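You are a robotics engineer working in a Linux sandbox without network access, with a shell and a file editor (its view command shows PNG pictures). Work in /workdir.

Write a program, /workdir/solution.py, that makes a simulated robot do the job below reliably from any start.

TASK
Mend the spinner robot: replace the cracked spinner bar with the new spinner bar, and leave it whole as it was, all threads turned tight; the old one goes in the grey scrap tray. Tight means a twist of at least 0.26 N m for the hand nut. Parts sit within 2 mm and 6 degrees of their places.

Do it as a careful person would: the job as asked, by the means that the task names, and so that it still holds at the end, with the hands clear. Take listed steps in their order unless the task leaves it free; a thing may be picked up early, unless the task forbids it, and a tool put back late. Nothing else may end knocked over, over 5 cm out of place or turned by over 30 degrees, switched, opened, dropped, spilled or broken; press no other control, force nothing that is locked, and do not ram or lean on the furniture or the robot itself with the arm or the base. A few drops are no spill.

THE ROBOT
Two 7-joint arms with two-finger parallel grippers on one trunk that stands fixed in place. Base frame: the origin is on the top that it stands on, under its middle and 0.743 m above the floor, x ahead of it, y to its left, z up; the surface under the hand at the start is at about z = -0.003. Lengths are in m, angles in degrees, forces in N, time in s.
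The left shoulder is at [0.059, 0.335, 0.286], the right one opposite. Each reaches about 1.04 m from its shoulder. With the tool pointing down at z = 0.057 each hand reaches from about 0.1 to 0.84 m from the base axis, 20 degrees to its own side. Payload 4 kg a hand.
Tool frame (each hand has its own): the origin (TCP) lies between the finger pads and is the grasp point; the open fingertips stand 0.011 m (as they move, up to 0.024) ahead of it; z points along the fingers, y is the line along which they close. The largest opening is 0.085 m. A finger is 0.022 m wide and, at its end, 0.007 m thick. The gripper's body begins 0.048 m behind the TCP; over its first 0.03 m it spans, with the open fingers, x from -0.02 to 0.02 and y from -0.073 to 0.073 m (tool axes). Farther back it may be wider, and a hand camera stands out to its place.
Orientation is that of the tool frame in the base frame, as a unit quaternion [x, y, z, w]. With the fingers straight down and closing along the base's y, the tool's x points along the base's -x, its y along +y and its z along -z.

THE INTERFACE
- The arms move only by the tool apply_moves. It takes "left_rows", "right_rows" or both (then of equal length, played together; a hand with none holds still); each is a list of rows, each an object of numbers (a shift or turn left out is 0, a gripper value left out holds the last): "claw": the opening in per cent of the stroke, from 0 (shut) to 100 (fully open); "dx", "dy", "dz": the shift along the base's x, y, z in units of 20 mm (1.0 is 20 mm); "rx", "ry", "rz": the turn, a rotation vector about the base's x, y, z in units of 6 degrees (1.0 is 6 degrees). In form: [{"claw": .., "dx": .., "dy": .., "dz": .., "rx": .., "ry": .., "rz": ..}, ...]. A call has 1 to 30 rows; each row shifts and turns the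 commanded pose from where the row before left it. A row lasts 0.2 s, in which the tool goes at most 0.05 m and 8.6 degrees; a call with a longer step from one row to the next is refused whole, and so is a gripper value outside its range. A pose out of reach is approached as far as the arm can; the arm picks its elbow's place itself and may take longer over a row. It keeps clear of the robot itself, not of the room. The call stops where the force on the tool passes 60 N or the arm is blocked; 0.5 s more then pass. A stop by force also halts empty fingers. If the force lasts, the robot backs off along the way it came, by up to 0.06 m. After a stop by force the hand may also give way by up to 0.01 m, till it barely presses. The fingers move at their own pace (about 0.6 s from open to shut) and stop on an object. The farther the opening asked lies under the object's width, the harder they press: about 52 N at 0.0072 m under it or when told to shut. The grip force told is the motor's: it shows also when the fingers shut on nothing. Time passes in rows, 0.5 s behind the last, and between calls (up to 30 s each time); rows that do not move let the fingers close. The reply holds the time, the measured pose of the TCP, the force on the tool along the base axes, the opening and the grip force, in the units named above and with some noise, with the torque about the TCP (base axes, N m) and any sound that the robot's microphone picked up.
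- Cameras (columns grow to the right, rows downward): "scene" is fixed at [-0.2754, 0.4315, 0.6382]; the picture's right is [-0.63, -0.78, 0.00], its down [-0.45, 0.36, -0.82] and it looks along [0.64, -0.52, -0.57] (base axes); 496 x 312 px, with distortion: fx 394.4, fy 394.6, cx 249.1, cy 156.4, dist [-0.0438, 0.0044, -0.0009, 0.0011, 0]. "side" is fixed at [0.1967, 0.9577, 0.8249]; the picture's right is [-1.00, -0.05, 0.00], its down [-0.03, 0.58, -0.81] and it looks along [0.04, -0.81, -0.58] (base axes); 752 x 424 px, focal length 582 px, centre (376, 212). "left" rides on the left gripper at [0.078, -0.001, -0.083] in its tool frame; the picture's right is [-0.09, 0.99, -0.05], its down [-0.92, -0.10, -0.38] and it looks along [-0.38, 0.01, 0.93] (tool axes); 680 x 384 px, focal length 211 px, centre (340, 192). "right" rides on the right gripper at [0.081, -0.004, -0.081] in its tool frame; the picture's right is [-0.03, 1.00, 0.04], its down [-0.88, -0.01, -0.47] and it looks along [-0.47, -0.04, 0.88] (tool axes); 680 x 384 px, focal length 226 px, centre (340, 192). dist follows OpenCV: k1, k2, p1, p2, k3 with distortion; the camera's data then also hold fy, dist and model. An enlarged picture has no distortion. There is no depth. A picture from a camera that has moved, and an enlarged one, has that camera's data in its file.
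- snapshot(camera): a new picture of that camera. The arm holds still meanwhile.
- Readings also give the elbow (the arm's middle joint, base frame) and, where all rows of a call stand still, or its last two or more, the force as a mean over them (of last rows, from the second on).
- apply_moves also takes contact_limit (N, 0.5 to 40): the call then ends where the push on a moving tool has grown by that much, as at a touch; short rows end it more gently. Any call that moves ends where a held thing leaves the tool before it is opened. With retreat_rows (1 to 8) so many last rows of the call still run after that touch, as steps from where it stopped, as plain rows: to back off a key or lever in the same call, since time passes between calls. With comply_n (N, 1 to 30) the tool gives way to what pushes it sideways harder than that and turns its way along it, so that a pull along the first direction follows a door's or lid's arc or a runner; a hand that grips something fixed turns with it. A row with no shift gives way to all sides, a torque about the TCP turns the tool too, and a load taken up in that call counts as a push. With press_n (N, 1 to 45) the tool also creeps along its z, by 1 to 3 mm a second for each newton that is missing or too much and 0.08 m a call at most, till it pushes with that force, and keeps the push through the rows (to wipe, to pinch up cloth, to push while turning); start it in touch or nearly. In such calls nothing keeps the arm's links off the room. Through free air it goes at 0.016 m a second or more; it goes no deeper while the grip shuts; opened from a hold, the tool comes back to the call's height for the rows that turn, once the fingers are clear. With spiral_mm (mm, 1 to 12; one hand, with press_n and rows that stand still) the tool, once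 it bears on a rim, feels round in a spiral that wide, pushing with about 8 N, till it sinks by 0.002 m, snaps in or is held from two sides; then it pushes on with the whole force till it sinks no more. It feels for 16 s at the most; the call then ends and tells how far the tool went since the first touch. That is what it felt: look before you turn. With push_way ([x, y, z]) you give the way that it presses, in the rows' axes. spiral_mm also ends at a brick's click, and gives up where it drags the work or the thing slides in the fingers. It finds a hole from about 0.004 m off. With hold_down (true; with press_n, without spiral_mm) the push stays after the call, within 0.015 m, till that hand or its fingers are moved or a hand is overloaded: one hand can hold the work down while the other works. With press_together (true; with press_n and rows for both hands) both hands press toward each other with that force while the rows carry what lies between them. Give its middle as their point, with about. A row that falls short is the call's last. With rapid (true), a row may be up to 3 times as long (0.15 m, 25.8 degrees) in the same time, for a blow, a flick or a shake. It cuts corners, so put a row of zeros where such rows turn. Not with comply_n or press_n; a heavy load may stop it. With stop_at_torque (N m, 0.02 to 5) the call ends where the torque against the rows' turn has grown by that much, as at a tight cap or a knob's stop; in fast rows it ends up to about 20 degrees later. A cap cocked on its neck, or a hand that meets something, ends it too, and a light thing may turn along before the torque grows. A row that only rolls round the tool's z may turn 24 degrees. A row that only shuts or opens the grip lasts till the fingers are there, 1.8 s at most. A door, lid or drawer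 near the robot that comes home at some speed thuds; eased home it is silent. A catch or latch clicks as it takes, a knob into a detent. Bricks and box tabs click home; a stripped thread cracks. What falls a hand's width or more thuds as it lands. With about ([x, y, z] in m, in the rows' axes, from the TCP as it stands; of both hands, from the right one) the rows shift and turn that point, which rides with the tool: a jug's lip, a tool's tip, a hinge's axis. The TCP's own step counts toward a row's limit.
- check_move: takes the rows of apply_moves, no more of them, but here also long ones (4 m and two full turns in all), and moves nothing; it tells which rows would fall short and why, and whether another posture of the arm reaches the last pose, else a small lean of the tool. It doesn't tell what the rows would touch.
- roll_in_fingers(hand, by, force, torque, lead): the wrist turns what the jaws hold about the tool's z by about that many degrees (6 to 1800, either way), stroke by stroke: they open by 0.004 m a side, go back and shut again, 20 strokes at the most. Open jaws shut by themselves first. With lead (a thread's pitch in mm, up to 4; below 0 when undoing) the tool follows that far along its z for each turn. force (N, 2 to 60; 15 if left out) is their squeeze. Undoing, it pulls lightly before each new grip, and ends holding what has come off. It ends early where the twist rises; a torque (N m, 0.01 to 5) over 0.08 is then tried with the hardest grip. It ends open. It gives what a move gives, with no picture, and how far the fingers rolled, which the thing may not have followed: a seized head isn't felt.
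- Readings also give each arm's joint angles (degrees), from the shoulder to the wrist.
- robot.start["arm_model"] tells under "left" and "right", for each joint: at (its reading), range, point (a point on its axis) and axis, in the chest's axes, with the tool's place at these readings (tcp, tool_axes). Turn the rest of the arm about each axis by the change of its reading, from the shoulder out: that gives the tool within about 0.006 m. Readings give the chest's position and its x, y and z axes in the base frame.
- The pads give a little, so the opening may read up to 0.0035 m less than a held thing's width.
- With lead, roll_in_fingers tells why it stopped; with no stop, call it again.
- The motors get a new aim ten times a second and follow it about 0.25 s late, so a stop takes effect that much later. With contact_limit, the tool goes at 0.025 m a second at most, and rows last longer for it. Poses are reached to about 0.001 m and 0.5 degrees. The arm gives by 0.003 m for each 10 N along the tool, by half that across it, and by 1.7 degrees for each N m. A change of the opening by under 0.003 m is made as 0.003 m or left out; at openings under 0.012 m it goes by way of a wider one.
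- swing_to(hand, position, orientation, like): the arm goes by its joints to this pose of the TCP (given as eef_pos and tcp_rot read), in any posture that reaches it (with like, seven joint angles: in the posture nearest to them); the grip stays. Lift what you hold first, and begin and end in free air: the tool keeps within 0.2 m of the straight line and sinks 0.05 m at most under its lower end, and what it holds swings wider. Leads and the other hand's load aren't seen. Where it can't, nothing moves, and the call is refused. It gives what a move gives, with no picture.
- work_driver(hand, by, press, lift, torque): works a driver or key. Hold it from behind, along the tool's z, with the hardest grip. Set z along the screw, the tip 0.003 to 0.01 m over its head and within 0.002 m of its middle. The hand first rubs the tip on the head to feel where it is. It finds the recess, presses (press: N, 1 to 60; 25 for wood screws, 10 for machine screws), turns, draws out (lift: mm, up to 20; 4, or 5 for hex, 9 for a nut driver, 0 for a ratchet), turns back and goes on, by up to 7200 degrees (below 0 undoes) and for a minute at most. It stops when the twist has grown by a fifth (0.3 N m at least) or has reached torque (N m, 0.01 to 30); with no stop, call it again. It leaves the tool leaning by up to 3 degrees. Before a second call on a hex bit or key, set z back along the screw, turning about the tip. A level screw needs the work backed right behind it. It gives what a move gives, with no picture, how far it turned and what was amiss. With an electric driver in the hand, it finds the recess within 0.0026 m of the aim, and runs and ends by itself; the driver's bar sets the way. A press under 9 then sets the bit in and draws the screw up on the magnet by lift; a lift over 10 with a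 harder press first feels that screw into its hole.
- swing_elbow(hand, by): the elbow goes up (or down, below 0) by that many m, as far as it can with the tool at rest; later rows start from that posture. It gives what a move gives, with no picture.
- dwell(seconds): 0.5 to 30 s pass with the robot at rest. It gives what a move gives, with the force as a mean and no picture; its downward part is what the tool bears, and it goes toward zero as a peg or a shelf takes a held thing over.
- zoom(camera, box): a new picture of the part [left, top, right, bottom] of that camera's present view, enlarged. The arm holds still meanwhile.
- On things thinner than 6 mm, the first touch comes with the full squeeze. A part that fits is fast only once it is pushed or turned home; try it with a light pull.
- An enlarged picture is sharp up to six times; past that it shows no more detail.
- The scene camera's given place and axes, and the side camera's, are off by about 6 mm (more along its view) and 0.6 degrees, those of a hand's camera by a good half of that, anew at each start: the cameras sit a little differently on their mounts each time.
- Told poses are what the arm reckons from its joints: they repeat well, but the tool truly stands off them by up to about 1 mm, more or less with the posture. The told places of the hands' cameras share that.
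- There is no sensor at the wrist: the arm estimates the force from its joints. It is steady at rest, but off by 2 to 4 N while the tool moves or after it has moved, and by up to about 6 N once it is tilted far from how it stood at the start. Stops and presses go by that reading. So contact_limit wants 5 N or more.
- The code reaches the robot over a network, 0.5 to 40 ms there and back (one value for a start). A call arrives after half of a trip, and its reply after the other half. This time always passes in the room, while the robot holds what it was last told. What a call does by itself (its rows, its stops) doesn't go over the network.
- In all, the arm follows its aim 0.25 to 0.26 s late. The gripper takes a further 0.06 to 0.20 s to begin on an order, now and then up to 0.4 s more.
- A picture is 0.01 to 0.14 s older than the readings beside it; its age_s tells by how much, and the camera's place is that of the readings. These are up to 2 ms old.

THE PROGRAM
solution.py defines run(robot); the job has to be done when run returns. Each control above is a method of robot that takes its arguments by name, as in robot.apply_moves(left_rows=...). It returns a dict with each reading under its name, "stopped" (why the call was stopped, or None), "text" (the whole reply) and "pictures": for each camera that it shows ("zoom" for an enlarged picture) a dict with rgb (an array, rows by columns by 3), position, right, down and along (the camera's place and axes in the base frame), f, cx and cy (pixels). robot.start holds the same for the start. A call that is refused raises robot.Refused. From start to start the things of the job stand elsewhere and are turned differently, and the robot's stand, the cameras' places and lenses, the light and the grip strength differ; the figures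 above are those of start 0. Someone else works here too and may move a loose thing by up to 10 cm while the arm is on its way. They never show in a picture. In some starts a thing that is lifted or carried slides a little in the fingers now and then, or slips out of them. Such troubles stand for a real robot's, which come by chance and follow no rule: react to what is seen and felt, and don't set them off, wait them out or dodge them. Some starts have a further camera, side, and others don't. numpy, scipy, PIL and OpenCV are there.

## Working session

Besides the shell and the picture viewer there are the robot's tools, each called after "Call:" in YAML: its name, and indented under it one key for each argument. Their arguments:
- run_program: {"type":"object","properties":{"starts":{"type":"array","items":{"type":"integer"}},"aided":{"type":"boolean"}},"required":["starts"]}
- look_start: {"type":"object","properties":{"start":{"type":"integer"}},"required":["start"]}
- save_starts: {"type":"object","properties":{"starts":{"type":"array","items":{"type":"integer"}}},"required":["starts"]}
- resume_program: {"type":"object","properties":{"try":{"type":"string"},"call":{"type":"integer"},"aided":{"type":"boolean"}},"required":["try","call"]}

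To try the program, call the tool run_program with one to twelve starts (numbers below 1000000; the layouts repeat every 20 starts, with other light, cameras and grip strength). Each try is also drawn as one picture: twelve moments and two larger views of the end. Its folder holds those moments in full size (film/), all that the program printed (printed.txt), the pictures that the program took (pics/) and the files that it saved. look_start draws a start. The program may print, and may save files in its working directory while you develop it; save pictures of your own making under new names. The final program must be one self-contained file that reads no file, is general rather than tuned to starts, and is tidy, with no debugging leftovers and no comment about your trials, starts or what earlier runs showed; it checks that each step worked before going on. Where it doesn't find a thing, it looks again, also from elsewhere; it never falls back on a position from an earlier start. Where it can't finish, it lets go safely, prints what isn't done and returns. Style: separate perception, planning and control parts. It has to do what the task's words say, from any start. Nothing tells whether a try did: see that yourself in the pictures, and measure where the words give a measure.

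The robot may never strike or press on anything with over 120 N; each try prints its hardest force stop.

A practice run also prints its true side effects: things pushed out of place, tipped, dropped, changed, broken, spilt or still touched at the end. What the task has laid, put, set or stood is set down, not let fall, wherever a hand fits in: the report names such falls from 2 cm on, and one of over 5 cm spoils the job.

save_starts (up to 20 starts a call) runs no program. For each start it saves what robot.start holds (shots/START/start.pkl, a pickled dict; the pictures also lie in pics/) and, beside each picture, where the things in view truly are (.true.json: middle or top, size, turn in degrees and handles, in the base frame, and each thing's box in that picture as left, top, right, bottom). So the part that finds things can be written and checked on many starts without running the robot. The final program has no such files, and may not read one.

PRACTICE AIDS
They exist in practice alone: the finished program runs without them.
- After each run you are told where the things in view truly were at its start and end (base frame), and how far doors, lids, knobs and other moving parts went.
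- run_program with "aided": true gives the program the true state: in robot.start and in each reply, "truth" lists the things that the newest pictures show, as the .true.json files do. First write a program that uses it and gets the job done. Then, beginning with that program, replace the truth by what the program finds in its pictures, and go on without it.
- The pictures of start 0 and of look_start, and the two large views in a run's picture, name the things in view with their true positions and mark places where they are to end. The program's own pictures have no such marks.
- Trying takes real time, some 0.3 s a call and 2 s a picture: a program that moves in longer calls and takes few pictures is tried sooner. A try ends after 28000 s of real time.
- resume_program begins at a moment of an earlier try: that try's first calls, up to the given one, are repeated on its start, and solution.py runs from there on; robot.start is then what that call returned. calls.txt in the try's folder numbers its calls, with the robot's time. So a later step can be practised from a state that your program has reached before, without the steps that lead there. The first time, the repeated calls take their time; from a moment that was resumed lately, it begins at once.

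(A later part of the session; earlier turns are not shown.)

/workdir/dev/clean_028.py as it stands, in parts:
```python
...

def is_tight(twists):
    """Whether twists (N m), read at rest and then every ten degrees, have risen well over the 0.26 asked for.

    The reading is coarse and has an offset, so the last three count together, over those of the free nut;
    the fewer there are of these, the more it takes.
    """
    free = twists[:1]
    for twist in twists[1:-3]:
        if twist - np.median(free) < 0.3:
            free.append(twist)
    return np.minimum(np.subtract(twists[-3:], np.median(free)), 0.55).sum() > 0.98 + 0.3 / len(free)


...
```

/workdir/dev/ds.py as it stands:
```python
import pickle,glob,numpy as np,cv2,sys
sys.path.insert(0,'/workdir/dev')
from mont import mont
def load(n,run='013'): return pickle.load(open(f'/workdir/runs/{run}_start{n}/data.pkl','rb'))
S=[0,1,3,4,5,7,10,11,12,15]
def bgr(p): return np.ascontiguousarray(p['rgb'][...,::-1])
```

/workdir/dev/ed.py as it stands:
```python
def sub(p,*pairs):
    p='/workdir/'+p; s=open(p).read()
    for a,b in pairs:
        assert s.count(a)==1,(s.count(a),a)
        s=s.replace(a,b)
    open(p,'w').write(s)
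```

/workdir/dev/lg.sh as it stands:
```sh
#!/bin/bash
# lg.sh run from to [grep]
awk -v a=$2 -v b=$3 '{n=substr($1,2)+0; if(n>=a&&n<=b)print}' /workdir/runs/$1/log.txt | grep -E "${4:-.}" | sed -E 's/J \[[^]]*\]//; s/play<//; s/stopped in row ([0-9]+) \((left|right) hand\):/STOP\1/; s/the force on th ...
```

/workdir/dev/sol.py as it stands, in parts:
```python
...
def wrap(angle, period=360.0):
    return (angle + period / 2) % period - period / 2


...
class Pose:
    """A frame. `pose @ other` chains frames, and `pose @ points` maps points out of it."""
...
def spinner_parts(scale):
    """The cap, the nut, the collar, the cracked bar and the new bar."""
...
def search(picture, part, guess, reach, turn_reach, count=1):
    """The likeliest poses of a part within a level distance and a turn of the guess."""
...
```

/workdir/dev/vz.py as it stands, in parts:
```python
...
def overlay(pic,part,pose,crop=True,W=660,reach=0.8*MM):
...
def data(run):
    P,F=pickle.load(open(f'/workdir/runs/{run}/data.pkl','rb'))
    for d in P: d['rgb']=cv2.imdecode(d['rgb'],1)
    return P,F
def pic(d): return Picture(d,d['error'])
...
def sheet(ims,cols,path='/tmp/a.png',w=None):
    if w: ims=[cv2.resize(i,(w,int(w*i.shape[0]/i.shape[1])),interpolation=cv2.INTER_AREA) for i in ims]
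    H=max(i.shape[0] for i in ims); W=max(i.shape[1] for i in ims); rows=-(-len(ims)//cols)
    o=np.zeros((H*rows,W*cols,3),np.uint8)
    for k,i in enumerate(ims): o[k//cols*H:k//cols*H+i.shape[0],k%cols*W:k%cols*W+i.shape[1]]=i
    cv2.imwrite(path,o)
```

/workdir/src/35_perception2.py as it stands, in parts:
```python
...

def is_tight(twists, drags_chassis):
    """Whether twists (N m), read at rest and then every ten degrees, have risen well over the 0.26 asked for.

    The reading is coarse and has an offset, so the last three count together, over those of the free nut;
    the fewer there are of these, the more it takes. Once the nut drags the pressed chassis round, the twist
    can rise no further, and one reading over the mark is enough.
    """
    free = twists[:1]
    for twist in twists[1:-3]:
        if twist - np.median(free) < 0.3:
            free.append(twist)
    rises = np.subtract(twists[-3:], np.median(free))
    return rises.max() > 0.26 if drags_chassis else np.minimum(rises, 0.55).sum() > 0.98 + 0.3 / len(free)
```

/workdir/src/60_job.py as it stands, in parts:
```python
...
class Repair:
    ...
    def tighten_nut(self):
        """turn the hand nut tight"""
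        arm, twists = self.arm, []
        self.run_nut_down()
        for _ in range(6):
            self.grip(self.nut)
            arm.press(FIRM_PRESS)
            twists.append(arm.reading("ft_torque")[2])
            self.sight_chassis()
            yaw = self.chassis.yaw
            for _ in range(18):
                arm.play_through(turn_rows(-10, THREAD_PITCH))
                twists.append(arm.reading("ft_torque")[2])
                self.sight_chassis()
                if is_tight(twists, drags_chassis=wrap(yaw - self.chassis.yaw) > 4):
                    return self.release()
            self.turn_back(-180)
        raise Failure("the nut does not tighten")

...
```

Call:
run_program:
  starts: [454,585,183,309,288,17,204,4]
  aided: true

```text
start 454: the program ran to its end; ended at 733 s after 575 calls; force stops 0; side effects: none; picture: runs/030_start454/film.png
truly, at the start (base frame, m): spinner robot middle [0.299, -0.013, 0.046], turned -82.0 degrees; new spinner bar middle [0.322, 0.226, 0.006], turned 29.0 degrees; clamp collar middle [0.303, -0.012, 0.064], turned -82.0 degrees; hand nut middle [0.303, -0.012, 0.077], turned -82.0 degrees; shaft cap middle [0.303, -0.012, 0.095], turned -82.0 degrees; cracked spinner bar middle [0.303, -0.012, 0.055], turned -82.0 degrees; grey scrap tray top [0.362, -0.205, 0.002], turned 108.0 degrees; spinner robot leaflet middle [0.596, 0.012, 0.123], turned -94.0 degrees; scrap tray middle [0.362, -0.205, 0.011], turned 108.0 degrees; insulating tape roll middle [0.69, 0.431, 0.02], turned -147.0 degrees; spinner work board middle [0.326, -0.004, -0.006], turned -91.0 degrees
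truly, at the end (base frame, m): spinner robot middle [0.291, -0.015, 0.046], turned -92.0 degrees; new spinner bar middle [0.295, -0.015, 0.055], turned 88.0 degrees; clamp collar middle [0.296, -0.015, 0.064], turned -93.0 degrees; hand nut middle [0.295, -0.015, 0.077], turned -6.0 degrees; shaft cap middle [0.295, -0.015, 0.095], turned 55.0 degrees; cracked spinner bar middle [0.364, -0.2, 0.01], turned -72.0 degrees; grey scrap tray top [0.363, -0.206, 0.002], turned 108.0 degrees; spinner work board middle [0.327, -0.005, -0.006], turned -91.0 degrees; scrap tray middle [0.363, -0.206, 0.011], turned 108.0 degrees; spinner robot leaflet middle [0.596, 0.012, 0.123], turned -94.0 degrees; battery charger middle [0.539, -0.649, 0.009], turned -144.0 degrees
Trying to put the cracked bar in the scrap tray: the left arm was stopped: stopped in row 13 (left hand): the held thing left the tool; the commanded pose is now the measured one.
The spinner robot is mended.

start 585: the program ran to its end; ended at 737 s after 577 calls; force stops 0; side effects: none; picture: runs/030_start585/film.png
truly, at the start (base frame, m): spinner robot middle [0.264, 0.0, 0.054], turned -78.0 degrees; new spinner bar middle [0.183, 0.199, 0.012], turned 58.0 degrees; clamp collar middle [0.269, 0.001, 0.072], turned -78.0 degrees; hand nut middle [0.269, 0.001, 0.085], turned -78.0 degrees; shaft cap middle [0.269, 0.001, 0.103], turned -78.0 degrees; cracked spinner bar middle [0.269, 0.001, 0.062], turned -78.0 degrees; grey scrap tray top [0.353, -0.214, 0.008], turned 101.0 degrees; spinner robot leaflet middle [0.578, 0.006, 0.128], turned -91.0 degrees; scrap tray middle [0.353, -0.214, 0.017], turned 101.0 degrees; spinner work board middle [0.303, -0.009,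 0.0], turned -88.0 degrees
truly, at the end (base frame, m): spinner robot middle [0.266, -0.004, 0.054], turned -87.0 degrees; new spinner bar middle [0.271, -0.003, 0.062], turned 93.0 degrees; clamp collar middle [0.271, -0.004, 0.072], turned -88.0 degrees; hand nut middle [0.271, -0.004, 0.085], turned -88.0 degrees; shaft cap middle [0.271, -0.004, 0.103], turned 0.0 degrees; cracked spinner bar middle [0.356, -0.212, 0.016], turned -79.0 degrees; grey scrap tray top [0.355, -0.219, 0.008], turned 101.0 degrees; spinner work board middle [0.304, -0.012, 0.0], turned -88.0 degrees; scrap tray middle [0.355, -0.219, 0.017], turned 101.0 degrees; spinner robot leaflet middle [0.578, 0.006, 0.128], turned -91.0 degrees; grease tin middle [0.648, -0.453, 0.014], turned -30.0 degrees
The spinner robot is mended.

start 183: the program ran to its end; ended at 743 s after 554 calls; force stops 0; side effects: none; picture: runs/030_start183/film.png
truly, at the start (base frame, m): spinner robot middle [0.308, -0.055, 0.058], turned -69.0 degrees; new spinner bar middle [0.291, 0.209, 0.016], turned -3.0 degrees; clamp collar middle [0.313, -0.053, 0.077], turned -69.0 degrees; hand nut middle [0.313, -0.053, 0.09], turned -69.0 degrees; shaft cap middle [0.313, -0.053, 0.109], turned -69.0 degrees; cracked spinner bar middle [0.313, -0.053, 0.067], turned -69.0 degrees; grey scrap tray top [0.368, -0.281, 0.012], turned -96.0 degrees; spinner robot leaflet middle [0.585, -0.099, 0.132], turned -93.0 degrees; scrap tray middle [0.368, -0.281, 0.022], turned -96.0 degrees; spinner work board middle [0.311, -0.062, 0.004], turned -92.0 degrees; insulating tape roll middle [0.645, 0.372, 0.009], turned -52.0 degrees; grease tin middle [0.57, -0.551, 0.018], turned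 -131.0 degrees
truly, at the end (base frame, m): spinner robot middle [0.308, -0.057, 0.058], turned -78.0 degrees; new spinner bar middle [0.313, -0.056, 0.067], turned -78.0 degrees; clamp collar middle [0.314, -0.055, 0.077], turned -89.0 degrees; hand nut middle [0.313, -0.056, 0.09], turned 43.0 degrees; shaft cap middle [0.313, -0.056, 0.109], turned 6.0 degrees; cracked spinner bar middle [0.368, -0.279, 0.02], turned -96.0 degrees; grey scrap tray top [0.368, -0.282, 0.012], turned -96.0 degrees; spinner work board middle [0.311, -0.063, 0.004], turned -92.0 degrees; spinner robot leaflet middle [0.585, -0.099, 0.132], turned -93.0 degrees; scrap tray middle [0.368, -0.282, 0.022], turned -96.0 degrees; battery charger middle [0.496, -0.735, 0.017], turned -96.0 degrees; grease tin middle [0.57, -0.551, 0.018], turned -131.0 degrees
The spinner robot is mended.

start 309: the program ran to its end; ended at 799 s after 578 calls; force stops 0; side effects: none; picture: runs/030_start309/film.png
truly, at the start (base frame, m): spinner robot middle [0.373, -0.004, 0.051], turned -86.0 degrees; new spinner bar middle [0.233, 0.202, 0.008], turned 13.0 degrees; clamp collar middle [0.378, -0.004, 0.07], turned -86.0 degrees; hand nut middle [0.378, -0.004, 0.083], turned -86.0 degrees; shaft cap middle [0.378, -0.004, 0.102], turned -86.0 degrees; cracked spinner bar middle [0.378, -0.004, 0.06], turned -86.0 degrees; grey scrap tray top [0.396, -0.237, 0.004], turned -98.0 degrees; scrap tray middle [0.396, -0.237, 0.014], turned -98.0 degrees; spinner robot leaflet middle [0.622, 0.014, 0.124], turned -89.0 degrees; spinner work board middle [0.352, -0.03, -0.004], turned -92.0 degrees; grease tin middle [0.629, -0.523, 0.01], turned -62.0 degrees
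truly, at the end (base frame, m): spinner robot middle [0.378, -0.004, 0.051], turned -93.0 degrees; new spinner bar middle [0.383, -0.004, 0.06], turned -93.0 degrees; clamp collar middle [0.383, -0.003, 0.07], turned -93.0 degrees; hand nut middle [0.383, -0.004, 0.083], turned -177.0 degrees; shaft cap middle [0.383, -0.004, 0.102], turned -29.0 degrees; cracked spinner bar middle [0.399, -0.235, 0.012], turned -99.0 degrees; grey scrap tray top [0.397, -0.237, 0.004], turned -98.0 degrees; spinner work board middle [0.353, -0.03, -0.004], turned -92.0 degrees; spinner robot leaflet middle [0.622, 0.014, 0.124], turned -89.0 degrees; scrap tray middle [0.397, -0.237, 0.014], turned -98.0 degrees; grease tin middle [0.629, -0.523, 0.01], turned -62.0 degrees
The spinner robot is mended.

start 288: the program ran to its end; ended at 753 s after 540 calls; force stops 0; side effects: none; picture: runs/030_start288/film.png
truly, at the start (base frame, m): spinner robot middle [0.368, 0.029, 0.055], turned -89.0 degrees; new spinner bar middle [0.355, 0.206, 0.013], turned -126.0 degrees; clamp collar middle [0.373, 0.029, 0.073], turned -89.0 degrees; hand nut middle [0.373, 0.029, 0.086], turned -89.0 degrees; shaft cap middle [0.373, 0.029, 0.105], turned -89.0 degrees; cracked spinner bar middle [0.373, 0.029, 0.064], turned -89.0 degrees; grey scrap tray top [0.383, -0.176, 0.009], turned 79.0 degrees; spinner robot leaflet middle [0.61, -0.086, 0.129], turned -92.0 degrees; scrap tray middle [0.383, -0.176, 0.018], turned 79.0 degrees; spinner work board middle [0.346, 0.015, 0.001], turned -88.0 degrees; insulating tape roll middle [0.651, 0.43, 0.028], turned -118.0 degrees
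truly, at the end (base frame, m): spinner robot middle [0.375, 0.028, 0.055], turned -97.0 degrees; new spinner bar middle [0.38, 0.028, 0.064], turned -97.0 degrees; clamp collar middle [0.379, 0.028, 0.073], turned -157.0 degrees; hand nut middle [0.38, 0.028, 0.086], turned -19.0 degrees; shaft cap middle [0.38, 0.028, 0.105], turned -7.0 degrees; cracked spinner bar middle [0.387, -0.174, 0.017], turned -101.0 degrees; grey scrap tray top [0.385, -0.178, 0.009], turned 79.0 degrees; spinner work board middle [0.348, 0.014, 0.001], turned -88.0 degrees; spinner robot leaflet middle [0.61, -0.086, 0.129], turned -92.0 degrees; scrap tray middle [0.385, -0.178, 0.018], turned 79.0 degrees; grease tin middle [0.653, -0.485, 0.014], turned -92.0 degrees
The spinner robot is mended.

start 17: the program ran to its end; ended at 637 s after 481 calls; force stops 0; side effects: none; picture: runs/030_start17/film.png
truly, at the start (base frame, m): spinner robot middle [0.362, -0.029, 0.056], turned -77.0 degrees; new spinner bar middle [0.306, 0.223, 0.013], turned -6.0 degrees; clamp collar middle [0.366, -0.028, 0.074], turned -77.0 degrees; hand nut middle [0.366, -0.028, 0.088], turned -77.0 degrees; shaft cap middle [0.366, -0.028, 0.106], turned -77.0 degrees; cracked spinner bar middle [0.366, -0.028, 0.064], turned -77.0 degrees; grey scrap tray top [0.442, -0.255, 0.01], turned 103.0 degrees; scrap tray middle [0.442, -0.255, 0.019], turned 103.0 degrees; spinner robot leaflet middle [0.622, -0.065, 0.129], turned -87.0 degrees; spinner work board middle [0.358, -0.057, 0.001], turned -87.0 degrees
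truly, at the end (base frame, m): spinner robot middle [0.363, -0.031, 0.056], turned -83.0 degrees; new spinner bar middle [0.368, -0.031, 0.064], turned -83.0 degrees; clamp collar middle [0.368, -0.031, 0.074], turned -86.0 degrees; hand nut middle [0.367, -0.03, 0.088], turned -126.0 degrees; shaft cap middle [0.367, -0.03, 0.106], turned -27.0 degrees; cracked spinner bar middle [0.445, -0.253, 0.017], turned -77.0 degrees; grey scrap tray top [0.442, -0.256, 0.01], turned 103.0 degrees; spinner work board middle [0.359, -0.058, 0.001], turned -87.0 degrees; spinner robot leaflet middle [0.622, -0.065, 0.129], turned -87.0 degrees; scrap tray middle [0.442, -0.256, 0.019], turned 103.0 degrees; grease tin middle [0.662, -0.581, 0.014], turned -59.0 degrees
The spinner robot is mended.

start 204: the program ran to its end; ended at 695 s after 515 calls; force stops 0; side effects: none; picture: runs/030_start204/film.png
truly, at the start (base frame, m): spinner robot middle [0.348, -0.047, 0.051], turned -117.0 degrees; new spinner bar middle [0.337, 0.209, 0.008], turned 145.0 degrees; clamp collar middle [0.353, -0.049, 0.07], turned -117.0 degrees; hand nut middle [0.353, -0.049, 0.083], turned -117.0 degrees; shaft cap middle [0.353, -0.049, 0.102], turned -117.0 degrees; cracked spinner bar middle [0.353, -0.049, 0.06], turned -117.0 degrees; grey scrap tray top [0.387, -0.245, 0.004], turned 97.0 degrees; spinner robot leaflet middle [0.627, -0.116, 0.124], turned -89.0 degrees; scrap tray middle [0.387, -0.245, 0.013], turned 97.0 degrees; spinner work board middle [0.337, -0.043, -0.005], turned -94.0 degrees; insulating tape roll middle [0.65, 0.369, 0.001], turned -100.0 degrees
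truly, at the end (base frame, m): spinner robot middle [0.35, -0.049, 0.051], turned -126.0 degrees; new spinner bar middle [0.354, -0.052, 0.06], turned 54.0 degrees; clamp collar middle [0.354, -0.053, 0.069], turned -96.0 degrees; hand nut middle [0.354, -0.052, 0.083], turned 84.0 degrees; shaft cap middle [0.354, -0.052, 0.102], turned -40.0 degrees; cracked spinner bar middle [0.389, -0.243, 0.012], turned -83.0 degrees; grey scrap tray top [0.388, -0.247, 0.004], turned 97.0 degrees; spinner work board middle [0.338, -0.044, -0.005], turned -94.0 degrees; scrap tray middle [0.388, -0.247, 0.013], turned 97.0 degrees; spinner robot leaflet middle [0.627, -0.116, 0.124], turned -89.0 degrees; battery charger middle [0.631, -0.733, 0.027], turned -53.0 degrees; grease tin middle [0.684, -0.557, 0.009], turned -122.0 degrees
The spinner robot is mended.

start 4: the program ran to its end; ended at 699 s after 548 calls; force stops 0; side effects: none; picture: runs/030_start4/film.png
truly, at the start (base frame, m): spinner robot middle [0.348, -0.047, 0.051], turned -117.0 degrees; new spinner bar middle [0.337, 0.209, 0.008], turned 145.0 degrees; clamp collar middle [0.353, -0.049, 0.07], turned -117.0 degrees; hand nut middle [0.353, -0.049, 0.083], turned -117.0 degrees; shaft cap middle [0.353, -0.049, 0.102], turned -117.0 degrees; cracked spinner bar middle [0.353, -0.049, 0.06], turned -117.0 degrees; grey scrap tray top [0.387, -0.245, 0.004], turned 97.0 degrees; scrap tray middle [0.387, -0.245, 0.013], turned 97.0 degrees; spinner robot leaflet middle [0.627, -0.116, 0.124], turned -89.0 degrees; spinner work board middle [0.337, -0.043, -0.005], turned -94.0 degrees; grease tin middle [0.684, -0.557, 0.009], turned -122.0 degrees
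truly, at the end (base frame, m): spinner robot middle [0.35, -0.049, 0.051], turned -121.0 degrees; new spinner bar middle [0.354, -0.051, 0.06], turned 59.0 degrees; clamp collar middle [0.354, -0.051, 0.069], turned -143.0 degrees; hand nut middle [0.354, -0.051, 0.083], turned 75.0 degrees; shaft cap middle [0.354, -0.051, 0.102], turned -33.0 degrees; cracked spinner bar middle [0.389, -0.246, 0.012], turned -82.0 degrees; grey scrap tray top [0.388, -0.247, 0.004], turned 97.0 degrees; spinner work board middle [0.339, -0.045, -0.005], turned -94.0 degrees; scrap tray middle [0.388, -0.247, 0.013], turned 97.0 degrees; spinner robot leaflet middle [0.627, -0.116, 0.124], turned -89.0 degrees; battery charger middle [0.631, -0.733, 0.027], turned -53.0 degrees; grease tin middle [0.684, -0.557, 0.009], turned -122.0 degrees
The spinner robot is mended.
```

```bash
cd /workdir; cat > dev/watch.py <<'E'
import re,sys,glob,numpy as np
for f in sorted(glob.glob(f'/workdir/runs/{sys.argv[1]}*/log.txt')):
    rows=[];seen=None;yaw=None;F=None
    for l in open(f):
        m=re.search(r'\] chassis (\w+) .* y(\S+) l',l)
        if m: seen,yaw=m[1]=='True',float(m[2])
        if 'play_through<tighten_nut' in l: F=re.search(r' F \[([^\]]*)\]',l)[1].split(', ')[2]
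        m=re.search(r'\] tight (\S+) drag (\w+) rule (\w+)',l)
        if m: rows.append((float(m[1]),m[2][0],m[3][0],seen,yaw))
    base=np.median([r[0] for r in rows[:-5]])
    ys=[r[4] for r in rows[:-5]]
    print(f.split('/')[-2],'seen',''.join('x' if r[3] else '.' for r in rows),'yaw range %.1f'%(max(ys)-min(ys)),'F',F)
    print('     ',' '.join('%.2f/%s%s/%.1f'%(r[0]-base,r[1],r[2],r[4]-rows[-8][4]) for r in rows[-7:]))
E
python3 dev/watch.py 030; grep -B6 -A3 'left the tool' runs/030_start454/log.txt | cut -c1-230 | head -30; grep -c . runs/028_start562/calls.txt
```

```text
030_start17 seen xxxxxxxxxxxxxxxxxxxxxxxxxxxxx yaw range 0.8 F 31.6
      -0.10/FF/-0.1 0.10/FF/0.0 0.13/FF/0.0 0.23/FF/-0.1 0.20/FF/-0.4 0.61/FF/-2.3 0.29/TT/-4.4
030_start183 seen xxxxxxxxxxxxxxxxxxxxxxxxxxxxxxxxxxxxxxxxxxx yaw range 0.4 F 30.2
      -0.02/FF/0.4 -0.02/FF/0.3 0.17/FF/0.4 0.43/FF/0.2 0.33/FF/0.2 0.39/FT/-2.7 0.72/TT/-8.0
030_start204 seen xxxxxxxxxxxxxxxxxxxxxxxxxxxxxxxxxx yaw range 0.2 F 28.5
      -0.04/FF/0.1 0.08/FF/0.0 0.16/FF/-0.1 0.34/FF/-0.1 0.45/FF/-0.9 0.88/FT/-1.3 0.09/TT/-7.9
030_start288 seen xxxxxxxxxxxxxxxxxxxxxxxxxxxxx yaw range 0.3 F 32.8
      0.06/FF/0.0 0.10/FF/0.1 0.10/FF/0.1 0.26/FF/0.0 0.41/FF/-0.2 0.71/FT/-1.1 0.11/TT/-6.9
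030_start309 seen xxxxxxxxxxxxxxxxxxxxxxxxxxx yaw range 0.2 F 33.3
      -0.02/FF/0.1 0.03/FF/0.0 0.03/FF/0.0 0.33/FF/0.1 0.21/FF/0.0 0.52/FT/-0.2 0.35/TT/-5.7
030_start4 seen xxxxxxxxxxxxxxxxxxxxxxxxxxxxxxxxxxxxxxxxxxxxxxxxxxxxx yaw range 1.0 F 29.9
      0.00/FF/0.0 0.29/FF/-0.1 0.36/FF/-0.1 0.68/FT/-0.1 0.96/FT/-0.1 1.04/FT/-0.2 1.35/FT/-0.3
030_start454 seen xxxxxxxxxxxxxxxxxxxxxxxxxxxxxxxxxxxxxxxxxxxxxxxxxxxx yaw range 1.0 F 39.2
      0.01/FF/0.2 0.16/FF/0.3 0.18/FF/0.3 0.38/FF/0.1 0.34/FF/-0.4 0.70/FT/-1.5 0.18/TT/-9.4
030_start585 seen xxxxxxxxxxxxxxxxxxxxxxxxxxxxxxxxxxxxxxxxxxxxxxxxxxxxxxxxxxxxx yaw range 0.4 F 40.8
      -0.06/FF/0.1 0.07/FF/0.1 0.18/FF/0.2 0.27/FF/0.1 0.66/FT/-0.1 0.72/FT/-2.4 0.75/TT/-7.3
[212 t348]     l play<play_through<move<reach_round [303.5 -11.7  88.9] y-82.6 l[0.2 0.1] F [-0.7, -0.9, 1.2] Tz 0.08 gap 0.0468 J [ 43  33 -17 108  14  40  15]  
[213 t350]     l play<feel_to<reach_round<grip_on_shaft [303.8 -11.8  76.9] y-82.6 l[0.2 0.1] F [0.1, 0.5, 1.2] Tz 0.15 gap 0.0468 J [ 43  35 -16 109  15  38  14]  
[214 t350]     l play<play_through<move<reach_round [304.5 -12.7  71.7] y-82.6 l[-0.2 -0.3] F [-0.6, -0.2, 0.3] Tz -0.04 gap 0.0468 J [ 43  35 -16 110  15  37  14]  
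[215 t352]     l play<grip<grip_on_shaft<fetch [304.4 -12.8  71.6] y-82.6 l[-0.3 -0.3] F [-1.0, 0.3, 0.2] Tz -0.04 gap 0.0301 J [ 43  35 -16 110  15  37  14]  
[216 t353]     l play<play_through<move<draw_off_shaft [304.9 -12.9  81.4] y-82.6 l[-0.2 -0.3] F [-2.0, -1.8, -3.8] Tz -0.15 gap 0.0301 J [ 43  34 -16 109  15  38  14]  
[217 t353] chassis True [304.4 -12.4  37. ] y-82.7 l[0. 0.]
[218 t357]     l play<play_through<move<draw_off_shaft [304.3 -13.  139.6] y-82.6 l[-0.3 -0.3] F [-1.4, -0.6, -0.6] Tz -0.05 gap 0.0201 J [ 41  28 -19 106  12  48  17] stopped in row 13 (left hand): the held thing left the tool; t
[218 t357] EXC scrap_old_bar Failure('the left arm was stopped: stopped in row 13 (left hand): the held thing left the tool; the commanded pose is now the measured one')
[219 t358]     l play<recover<attempt [304.2 -12.9 139.5] y-82.6 l[-0.3 -0.3] F [-1.3, -0.6, -0.6] Tz -0.04 gap 0.0 J [ 41  28 -19 106  12  48  17]  
[220 t359]     l play<set_gap<recover<attempt [304.2 -12.9 139.5] y-82.6 l[-0.3 -0.3] F [-1.3, -0.7, -0.6] Tz -0.05 gap 0.0161 J [ 41  28 -19 106  12  48  17]  
[221 t360]     l play<recover<attempt [304.5 -13.5 162.5] y-82.6 l[-0.3 -0.3] F [-0.3, -0.3, -1.9] Tz -0.1 gap 0.0161 J [ 40  26 -20 104  11  52  18]  
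539
```

```bash
cd /workdir; W=190 dev/lg.sh 030_start454 218 262 | grep -v 'move<travel' | head -60; ls runs/030_start454/pics | grep png | sed -n 58,72p; ls runs/028_start562/pics | grep png | sed -n 58,72p;  awk '$1>205 && $1<245' runs/028_start562/calls.txt | tr '\n' ';'
```

```text
[218 t357] l play_through<move<draw_off_shaft [304.3 -13. 139.6] y-82.6 l[-0.3 -0.3] F [-1.4, -0.6, -0.6] Tz -0.05 gap 0.0201 STOP13 the held thing left the tool; the commanded pose is now t
[218 t357] EXC scrap_old_bar Failure('the left arm was stopped: STOP13 the held thing left the tool; the commanded pose is now the measured one')
[219 t358] l recover<attempt [304.2 -12.9 139.5] y-82.6 l[-0.3 -0.3] F [-1.3, -0.6, -0.6] Tz -0.04 gap 0.0 
[220 t359] l set_gap<recover<attempt [304.2 -12.9 139.5] y-82.6 l[-0.3 -0.3] F [-1.3, -0.7, -0.6] Tz -0.05 gap 0.0161 
[221 t360] l recover<attempt [304.5 -13.5 162.5] y-82.6 l[-0.3 -0.3] F [-0.3, -0.3, -1.9] Tz -0.1 gap 0.0161 
[223 t361] chassis True [304.5 -12.1 37. ] y-82.7 l[0. 0.]
[225 t363] fit measure<measure_on_shaft<recover<attempt cracked bar [304.6 -12.9 47.9] y-82.7 l[-0.4 0.2] sup 0.57
[226 t364] l play_through<move<measure [305.2 -13.2 162. ] y-82.6 l[-0.3 0.2] F [-1.5, -0.4, -0.8] Tz 0.02 gap 0.0853 
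[227 t365] l play_through<move<measure [304.4 -12.9 131.5] y-82.7 l[-0.3 0.2] F [-0.6, -1.3, 1.6] Tz 0.22 gap 0.0853 
[228 t365] fit measure<measure_on_shaft<recover<attempt cracked bar [304.6 -12.3 47.4] y-82.7 l[-0.5 0.3] sup 0.55
[230 t366] chassis True [304.4 -11.9 37. ] y-82.7 l[0. 0.]
[231 t367] l play_through<move<reach_round [304.8 -12.8 89.8] y-82.7 l[-0.5 0.5] F [-0.7, -1.1, 0.9] Tz 0.16 gap 0.0459 
[232 t369] l feel_to<reach_round<grip_on_shaft [305.2 -11.1 76.7] y-82.7 l[-0.7 0.4] F [-1.5, -1.0, 1.1] Tz 0.07 gap 0.0459 
[233 t370] l play_through<move<reach_round [304.6 -12.2 72.6] y-82.7 l[-0.3 -0. ] F [-0.7, -1.0, 0.9] Tz 0.07 gap 0.0459 
[234 t372] l grip<grip_on_shaft<fetch [304.7 -12.3 72.7] y-82.7 l[-0.2 0.1] F [-0.4, -1.1, 0.9] Tz 0.07 gap 0.0301 
[235 t373] l play_through<move<draw_off_shaft [304.3 -13. 83. ] y-82.7 l[-0.2 0.1] F [-0.5, -0.1, -3.0] Tz -0.1 gap 0.0301 
[236 t373] chassis True [304.4 -12.3 37. ] y-82.6 l[0. 0.]
[237 t376] l play_through<move<draw_off_shaft [304.1 -11.2 139.9] y-82.7 l[-0.3 -0. ] F [-1.0, -0.8, -3.7] Tz 0.09 gap 0.0301 
[238 t376] chassis True [304.4 -12.1 37. ] y-82.6 l[0. 0.]
[239 t376] fit fit_in_fingers<measure_held<draw_off_shaft<fetch cracked bar [303.9 -10.9 113.9] y-82.6 l[0. 0.2] sup 0.81
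[239 t376] fit fit_in_fingers<measure_held<draw_off_shaft<fetch cracked bar [303.9 -10.9 114. ] y-82.6 l[0. 0.2] sup 0.78
[239 t376] fit fit_in_fingers<measure_held<draw_off_shaft<fetch cracked bar [303.8 -9. 111.9] y-82.3 l[1. 0.3] sup 0.71
[239 t376] fit fit_in_fingers<measure_held<draw_off_shaft<fetch cracked bar [303.7 -7.6 109.7] y-83.3 l[-1. 0.1] sup 0.53
[239 t376] fit fit_in_fingers<measure_held<draw_off_shaft<fetch cracked bar [303.7 -7.4 109.5] y-83.4 l[-0.4 0.1] sup 0.54
[239 t376] fit fit_in_fingers<measure_held<draw_off_shaft<fetch cracked bar [303.7 -4.7 106.3] y-82.6 l[0.7 0.3] sup 0.37
[239 t376] held cracked bar [ -0.3 -0.1 -25.3] y0.0 l[-0.2 -0.3] -> [ -0.5 -0.2 -25.9] y0.1 l[-0.2 0.4]
[243 t380] fit fit_in_fingers<measure_held<scrap_old_bar<attempt cracked bar [360. 1.6 293.5] y-0.5 l[-0.2 0. ] sup 0.78
[243 t380] fit fit_in_fingers<measure_held<scrap_old_bar<attempt cracked bar [360. 1.6 293.6] y-0.5 l[-0.2 -0.1] sup 0.79
[243 t380] fit fit_in_fingers<measure_held<scrap_old_bar<attempt cracked bar [358.6 1.8 292. ] y-0.3 l[-0.3 0.7] sup 0.74
[243 t380] fit fit_in_fingers<measure_held<scrap_old_bar<attempt cracked bar [356.8 2.1 290.2] y-0.1 l[-0.1 1.5] sup 0.73
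[243 t380] fit fit_in_fingers<measure_held<scrap_old_bar<attempt cracked bar [356.9 2.1 289.7] y-0.2 l[-0.1 -0.8] sup 0.52
[243 t380] fit fit_in_fingers<measure_held<scrap_old_bar<attempt cracked bar [355.2 2. 288.3] y-0.4 l[-0.2 2.3] sup 0.64
[243 t380] held cracked bar [ -0.5 -0.2 -25.9] y0.1 l[-0.2 0.4] -> [ -0.5 0.6 -26.1] y-0.1 l[-0.1 0.3]
[246 t389] l feel_to<set_down<scrap_old_bar [ 363.4 -199.4 27.5] y-72.5 l[-0.1 -0.2] F [-1.2, -1.4, -0.9] Tz -0.02 gap 0.0301 STOP15 touch
[247 t390] l feel_to<set_down<scrap_old_bar [ 363.5 -198.9 27.4] y-72.4 l[-0.2 -0.3] F [-1.0, -0.5, -0.1] Tz 0.0 gap 0.0301 STOP4 touch
[248 t391] l release<set_down<scrap_old_bar [ 363.4 -199. 27.2] y-72.4 l[-0.2 -0.3] F [-0.4, -0.9, -0.7] Tz 0.03 gap 0.0409 
[249 t392] l play_through<move<release [ 362.5 -198.9 67.7] y-72.4 l[-0.4 -0.3] F [-0.4, -0.6, -0.9] Tz -0.06 gap 0.0409 
[252 t396] done scrap_old_bar
[254 t407] fit measure<locate<fetch<fit_new_bar new bar [322. 225.9 -2.3] y28.7 l[-0.3 0.8] sup 0.88
[255 t408] l play_through<move<measure [323.8 226.6 161.6] y-152.2 l[-2.6 5.3] F [-0.7, 0.0, 0.2] Tz 0.05 gap 0.0853 
[256 t410] l play_through<move<measure [324.5 226.8 84. ] y-152.2 l[-2.7 5.3] F [-1.6, -1.2, 1.2] Tz -0.02 gap 0.0853 
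[257 t410] fit measure<locate<fetch<fit_new_bar new bar [322. 226.1 -1.4] y28.8 l[-0. 0.4] sup 0.81
[258 t411] l play_through<move<reach_round [325.9 228.1 40.6] y-151.2 l[-3.2 5.8] F [-2.1, -0.3, 1.3] Tz 0.09 gap 0.0465 
[259 t412] l feel_to<reach_round<fetch [324.7 227.7 28.8] y-151.2 l[-2.8 5.4] F [-0.5, -0.7, 0.4] Tz 0.15 gap 0.0465 
[260 t413] l play_through<move<reach_round [324.3 227.2 24.7] y-151.1 l[-2.9 6. ] F [-0.9, -1.3, 0.8] Tz 0.13 gap 0.0465 
[261 t415] l grip<fetch<fit_new_bar [324.2 227.2 24.8] y-151.1 l[-2.9 6. ] F [-1.1, -1.4, 5.8] Tz 0.13 gap 0.0301 
[262 t416] l play_through<move<fetch [323.8 227.1 44.9] y-151.1 l[-2.9 6. ] F [-1.0, 0.2, -3.8] Tz -0.03 gap 0.0301 
235_zoom.png
245_zoom.png
251_zoom.png
258_zoom.png
260_zoom.png
263_zoom.png
265_zoom.png
271_zoom.png
273_zoom.png
274_zoom.png
278_left.png
279_zoom.png
288_left.png
291_zoom.png
294_zoom.png
251_zoom.png
257_zoom.png
259_zoom.png
262_zoom.png
265_zoom.png
271_zoom.png
273_zoom.png
274_zoom.png
277_left.png
278_zoom.png
289_left.png
294_zoom.png
296_zoom.png
298_zoom.png
300_zoom.png
206 334.8 s apply_moves;207 337.1 s apply_moves;208 338.1 s apply_moves;209 338.1 s zoom;210 339.5 s apply_moves;211 340.8 s apply_moves;212 341.7 s apply_moves;213 343.1 s apply_moves;214 344.2 s apply_moves;215 344.2 s zoom;216 347.2 s apply_moves;217 348.5 s apply_moves;218 349.7 s apply_moves;219 350.8 s apply_moves;220 351.7 s apply_moves;221 351.8 s zoom;222 352.9 s apply_moves;223 353.0 s zoom;224 354.2 s apply_moves;225 355.1 s apply_moves;226 355.1 s zoom;227 356.1 s apply_moves;228 356.2 s zoom;229 357.5 s apply_moves;230 358.9 s apply_moves;231 359.8 s apply_moves;232 361.8 s apply_moves;233 362.9 s apply_moves;234 363.0 s zoom;235 366.1 s apply_moves;236 366.2 s zoom;237 366.3 s zoom;238 367.6 s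 apply_moves;239 370.9 s apply_moves;240 370.9 s snapshot;241 371.4 s zoom;242 373.2 s apply_moves;243 376.6 s apply_moves;244 377.9 s apply_moves;
```

```bash
cd /workdir; python3 - <<'E'
import sys; sys.path.insert(0,'dev')
from ed import sub
sub('src/35_perception2.py',('def is_tight(twists, drags_chassis):','def is_tight(twists):'),
('''    the fewer there are of these, the more it takes. Once the nut drags the pressed chassis round, the twist
    can rise no further, and one reading over the mark is enough.
''','''    the fewer there are of these, the more it takes.
'''),
('''    rises = np.subtract(twists[-3:], np.median(free))
    return rises.max() > 0.26 if drags_chassis else np.minimum(rises, 0.55).sum() > 0.98 + 0.3 / len(free)
''','''    return np.minimum(np.subtract(twists[-3:], np.median(free)), 0.55).sum() > 0.98 + 0.3 / len(free)
'''))
sub('src/60_job.py',('''                if is_tight(twists, drags_chassis=wrap(yaw - self.chassis.yaw) > 4):
''','''                dragged = wrap(yaw - self.chassis.yaw) > 4      # only a tight nut turns the pressed chassis
                if dragged or is_tight(twists):
'''))
E
dev/build.sh dev/hook.py
grep -h 'fit measure<measure_on_shaft' runs/02[2-9]*/log.txt runs/030*/log.txt | grep bar | awk '{print $5, $NF}' | sort | awk '{a[$1]=a[$1]" "$2} END{for(k in a) print k, a[k]}'; cat dev/vz.py; cat dev/weak.py
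```

```text
new  0.61 0.67 0.67 0.67 0.69 0.71 0.72 0.74 0.74 0.74 0.75 0.75 0.76 0.76 0.76 0.76 0.77 0.77 0.78 0.78 0.79 0.79 0.79 0.80 0.80 0.80 0.80 0.80 0.81 0.81 0.81 0.81 0.81 0.81 0.81 0.81 0.82 0.82 0.82 0.82 0.82 0.82 0.82 0.83 0.83 0.83 0.83 0.83 0.83 0.83 0.83 0.83 0.84 0.84 0.84 0.84 0.84 0.84 0.84 0.84 0.85 0.85 0.85 0.85 0.85 0.85 0.86 0.86 0.86 0.86 0.86 0.86 0.87 0.87 0.87 0.87 0.87 0.87 0.87 0.88 0.88 0.90 0.90 0.91 0.92 0.93
cracked  0.55 0.57 0.61 0.62 0.68 0.68
import sys; sys.path.insert(0,'/workdir/dev')
from ds import *
from sol import *
import json
np.set_printoptions(precision=2,suppress=True,linewidth=200)
def raw(run,k):
    j=json.load(open(f'/workdir/runs/{run}/pics/{k:03d}_zoom.json')); j['rgb']=cv2.imread(f'/workdir/runs/{run}/pics/{k:03d}_zoom.png')[...,::-1]; return j
def overlay(pic,part,pose,crop=True,W=660,reach=0.8*MM):
    im=np.clip(pic.rgb[...,::-1]**0.7*200,0,255).astype(np.uint8)
    pts,px,nm,clear=match_edges(pic,part,pose,reach); u=pic.camera.project(pose@pts)
    c=(u.max(0)+u.min(0))/2; h=(u.max(0)-u.min(0)).max()*0.62; k=W/2/h
    M=np.array([[k,0,W/2-k*c[0]],[0,k,W/2-k*c[1]]]); im=cv2.warpAffine(im,M,(W,W),flags=cv2.INTER_CUBIC)
    for a,b,cl in zip(u,px,clear):
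        cv2.circle(im,tuple(np.round((M@[*a,1])*16).astype(int)),24,(0,255,0),-1,cv2.LINE_AA,4)
        if cl: cv2.circle(im,tuple(np.round((M@[*b,1])*16).astype(int)),14,(255,0,255),-1,cv2.LINE_AA,4)
    return im
def ps(p): return f'{p.position*1000} yaw {p.yaw:.1f} tilt {p.tilt:.1f}'
import pickle
def data(run):
    P,F=pickle.load(open(f'/workdir/runs/{run}/data.pkl','rb'))
    for d in P: d['rgb']=cv2.imdecode(d['rgb'],1)
    return P,F
def pic(d): return Picture(d,d['error'])
def screwview(d):
    p=pic(d); ch=Pose(*d['chassis']); im=d['rgb'][...,::-1].copy()
    for u in p.camera.project(ch@(DECK_SCREWS*d['scale'])): cv2.circle(im,tuple(np.int32(u)),12,(0,255,0),1)
    for u in screw_heads(p,ch.z): cv2.circle(im,tuple(np.int32(u)),3,(0,0,255),-1)
    cv2.putText(im,str(d['n']),(5,20),0,0.7,(0,0,255),2)
    return im
def sheet(ims,cols,path='/tmp/a.png',w=None):
    if w: ims=[cv2.resize(i,(w,int(w*i.shape[0]/i.shape[1])),interpolation=cv2.INTER_AREA) for i in ims]
    H=max(i.shape[0] for i in ims); W=max(i.shape[1] for i in ims); rows=-(-len(ims)//cols)
    o=np.zeros((H*rows,W*cols,3),np.uint8)
    for k,i in enumerate(ims): o[k//cols*H:k//cols*H+i.shape[0],k%cols*W:k%cols*W+i.shape[1]]=i
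    cv2.imwrite(path,o)
import sys,glob; sys.path.insert(0,'/workdir/dev')
from vz import *
items=[]
for pre in sys.argv[2:]:
  for r in sorted(glob.glob(f'/workdir/runs/{pre}*')):
    run=r.split('/')[-1]; P,F=data(run); best={}
    for f in F:
        k=(tuple(f['pics']),f['part'])
        if k not in best or f['support']>best[k]['support']: best[k]=f
    for f in best.values():
        if f['support']<0.72: items.append((f['support'],run,f,P[f['pics'][-1]]))
items.sort(key=lambda t:t[0]); ims=[]
for s,run,f,d in items[:int(sys.argv[1])]:
    part=[p for p in spinner_parts(d['scale']) if p.name==f['part']][0]
    print(f'{s:.2f}',run,d['n'],f['part'],f['who'])
    im=overlay(pic(d),part,Pose(*f['pose']),W=480); cv2.putText(im,f'{run} {d["n"]} {s:.2f}',(5,20),0,0.6,(0,0,255),2); ims.append(im)
if ims: sheet(ims,3)
```

```bash
cd /workdir; python3 - <<'E'
import sys; sys.path.insert(0,'dev')
from vz import *
P,F=data('030_start454'); ims=[]
for f in F:
    if f['part']=='cracked bar' and 'measure_on_shaft' in f['who']:
        d=P[f['pics'][-1]]; part=spinner_parts(d['scale'])[3]
        ims.append(overlay(pic(d),part,Pose(*f['pose']),W=900)[250:650])
sheet(ims,1)
E
```

```text
(no output)
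```

View /tmp/a.png

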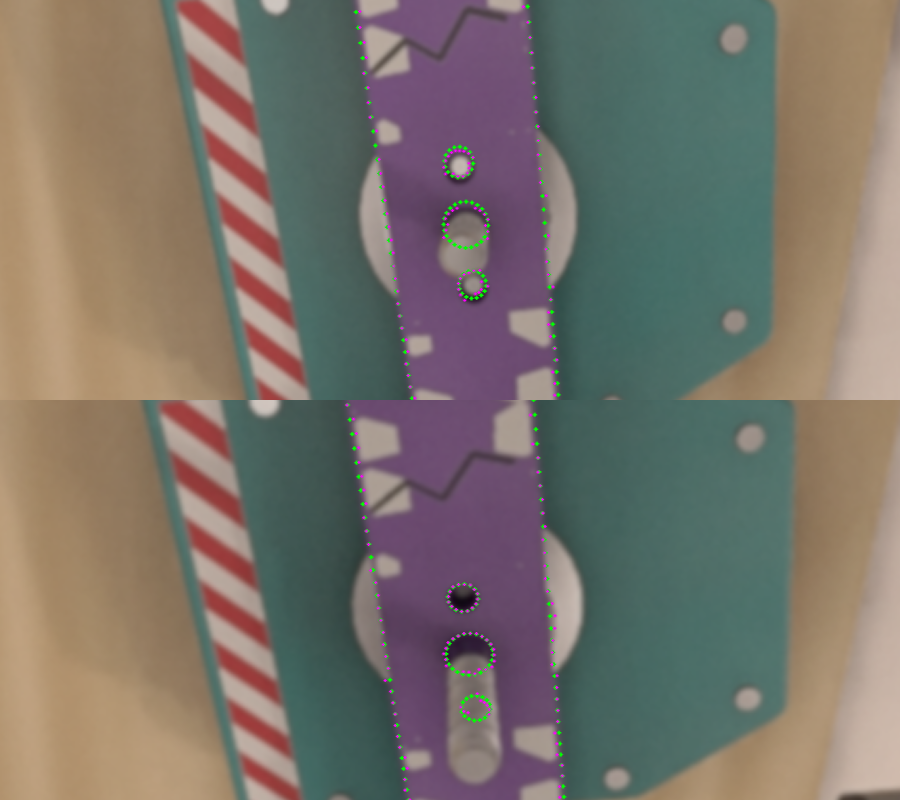

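```bash
cd /workdir; cat dev/x3.py; grep -n "def fit(" src/*; grep -h -B3 'left the tool' runs/023_start2[39]/log.txt runs/024_start267/log.txt | grep -v EXC | cut -c1-120; grep -n "proud" src/20_models.py
```

```text
_KEYS={0: 0.185, 2: 0.222, 3: 0.071, 5: 0.214, 7: 0.349, 8: 0.197}

_PLAN={0:[('off','cap',0),('over','new bar',0)],2:[('off','nut',0),('up','cap',0)],3:[('off','collar',0),('up','nut',0)],
       5:[('off','cracked bar',0),('up','collar',0)],7:[('off','cracked bar',0.05),('over','cap',0)],8:[]}
_run2=run
def run(robot):
    k=min(_KEYS,key=lambda k:abs(_KEYS[k]-robot.start['left_eef_pos'][1])); plan=_PLAN[k]
    def drop(job,when):
        for p in plan:
            if job.held and p[:2]==(when,job.held.name):
                plan.remove(p); a=job.arm; print('DROP',p)
                a.move(a.hand.at_height(job.safe_z) if when=='up' else a.hand.shifted(UP*p[2]))
                a.set_gap(a.gap+0.006); a.play(rows_for(count=3)); a.set_gap(0); raise Failure('dropped')
    d,f,m,c=Repair.draw_off_shaft,Repair.put_on_shaft,Repair.measure_held,Repair.choose_arm
    def draw_off_shaft(s): d(s); drop(s,'off')
    def put_on_shaft(s): drop(s,'up'); s.putting=True; f(s); s.putting=False
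    def measure_held(s):
        m(s)
        if getattr(s,'putting',0): drop(s,'over')
    def choose_arm(s,part):
        if k!=8: return c(s,part)
        l,s.left=s.left,s.right
        s.arm=s.right; s.left=l
        if s.arm.camera_error is NO_CAMERA_ERROR: s.calibrate_camera(s.chassis)
        return s.easiest(part,grasps(part,GRASP_LEANS))
    Repair.draw_off_shaft,Repair.put_on_shaft,Repair.measure_held,Repair.choose_arm=draw_off_shaft,put_on_shaft,measure_held,choose_arm
    _run2(robot)
src/30_perception.py:215:def fit(pictures, part, guess, freedom, reaches=(2 * MM, 1.2 * MM, 0.8 * MM)):
[269 t428]     l play<play_through<move<reach_round [293.  141.7  33.5] y-2.3 l[ 0.7 -0.4] F [0.0, 1.9, 1.9] Tz -0.01 ga
[270 t430]     l play<grip<fetch<fit_new_bar [292.8 141.8  33.4] y-2.3 l[ 0.7 -0.4] F [-0.4, 1.9, 4.2] Tz -0.09 gap 0.03
[271 t431]     l play<play_through<move<fetch [292.9 141.6  53.5] y-2.3 l[ 0.7 -0.4] F [1.6, -0.1, -2.5] Tz -0.01 gap 0.
[272 t432]     l play<play_through<move<travel [292.8 141.4 166.9] y-2.4 l[ 0.6 -0.5] F [0.0, 0.1, -0.3] Tz -0.08 gap 0.
--
[271 t435]     r play<feel_to<reach_round<fetch [233.3 201.   30. ] y-166.7 l[-0.6  0.4] F [1.3, 0.9, 0.9] Tz 0.06 gap 0
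[272 t436]     r play<play_through<move<reach_round [233.5 201.3  25.5] y-166.7 l[-0.6  0.4] F [0.7, 0.2, 0.6] Tz 0.02 g
[273 t438]     r play<grip<fetch<fit_new_bar [233.5 201.3  25.5] y-166.7 l[-0.6  0.4] F [0.1, -0.1, 0.9] Tz 0.02 gap 0.0
[274 t439]     r play<play_through<move<fetch [232.9 201.9  45.1] y-166.7 l[-0.5  0.4] F [0.9, 0.0, 0.4] Tz -0.04 gap 0.
[275 t440]     r play<recover<attempt [232.9 201.8  45.2] y-166.7 l[-0.5  0.4] F [0.8, -0.1, 0.5] Tz -0.03 gap 0.0 J [ 4
--
[244 t397]     l play<play_through<move<reach_round [364.5 377.5  30.8] y-2.2 l[-0.1 -0.1] F [-0.3, -1.5, -0.4] Tz 0.15 
[245 t398]     l play<grip<fetch<fit_new_bar [364.2 377.3  31.1] y-2.2 l[-0.1 -0.1] F [-0.4, -2.1, -1.3] Tz 0.01 gap 0.0
[246 t400]     l play<play_through<move<fetch [364.4 376.9  51.2] y-2.2 l[-0.1 -0.1] F [-0.1, -1.3, -4.0] Tz -0.02 gap 0
[247 t401]     l play<play_through<move<travel [364.5 377.6 141.5] y-2.2 l[ 0.3 -0.6] F [-1.3, 0.6, -1.9] Tz -0.01 gap 0
95:    proud: float = 0.0          # about how much higher it stays when it is only laid on the shaft
```

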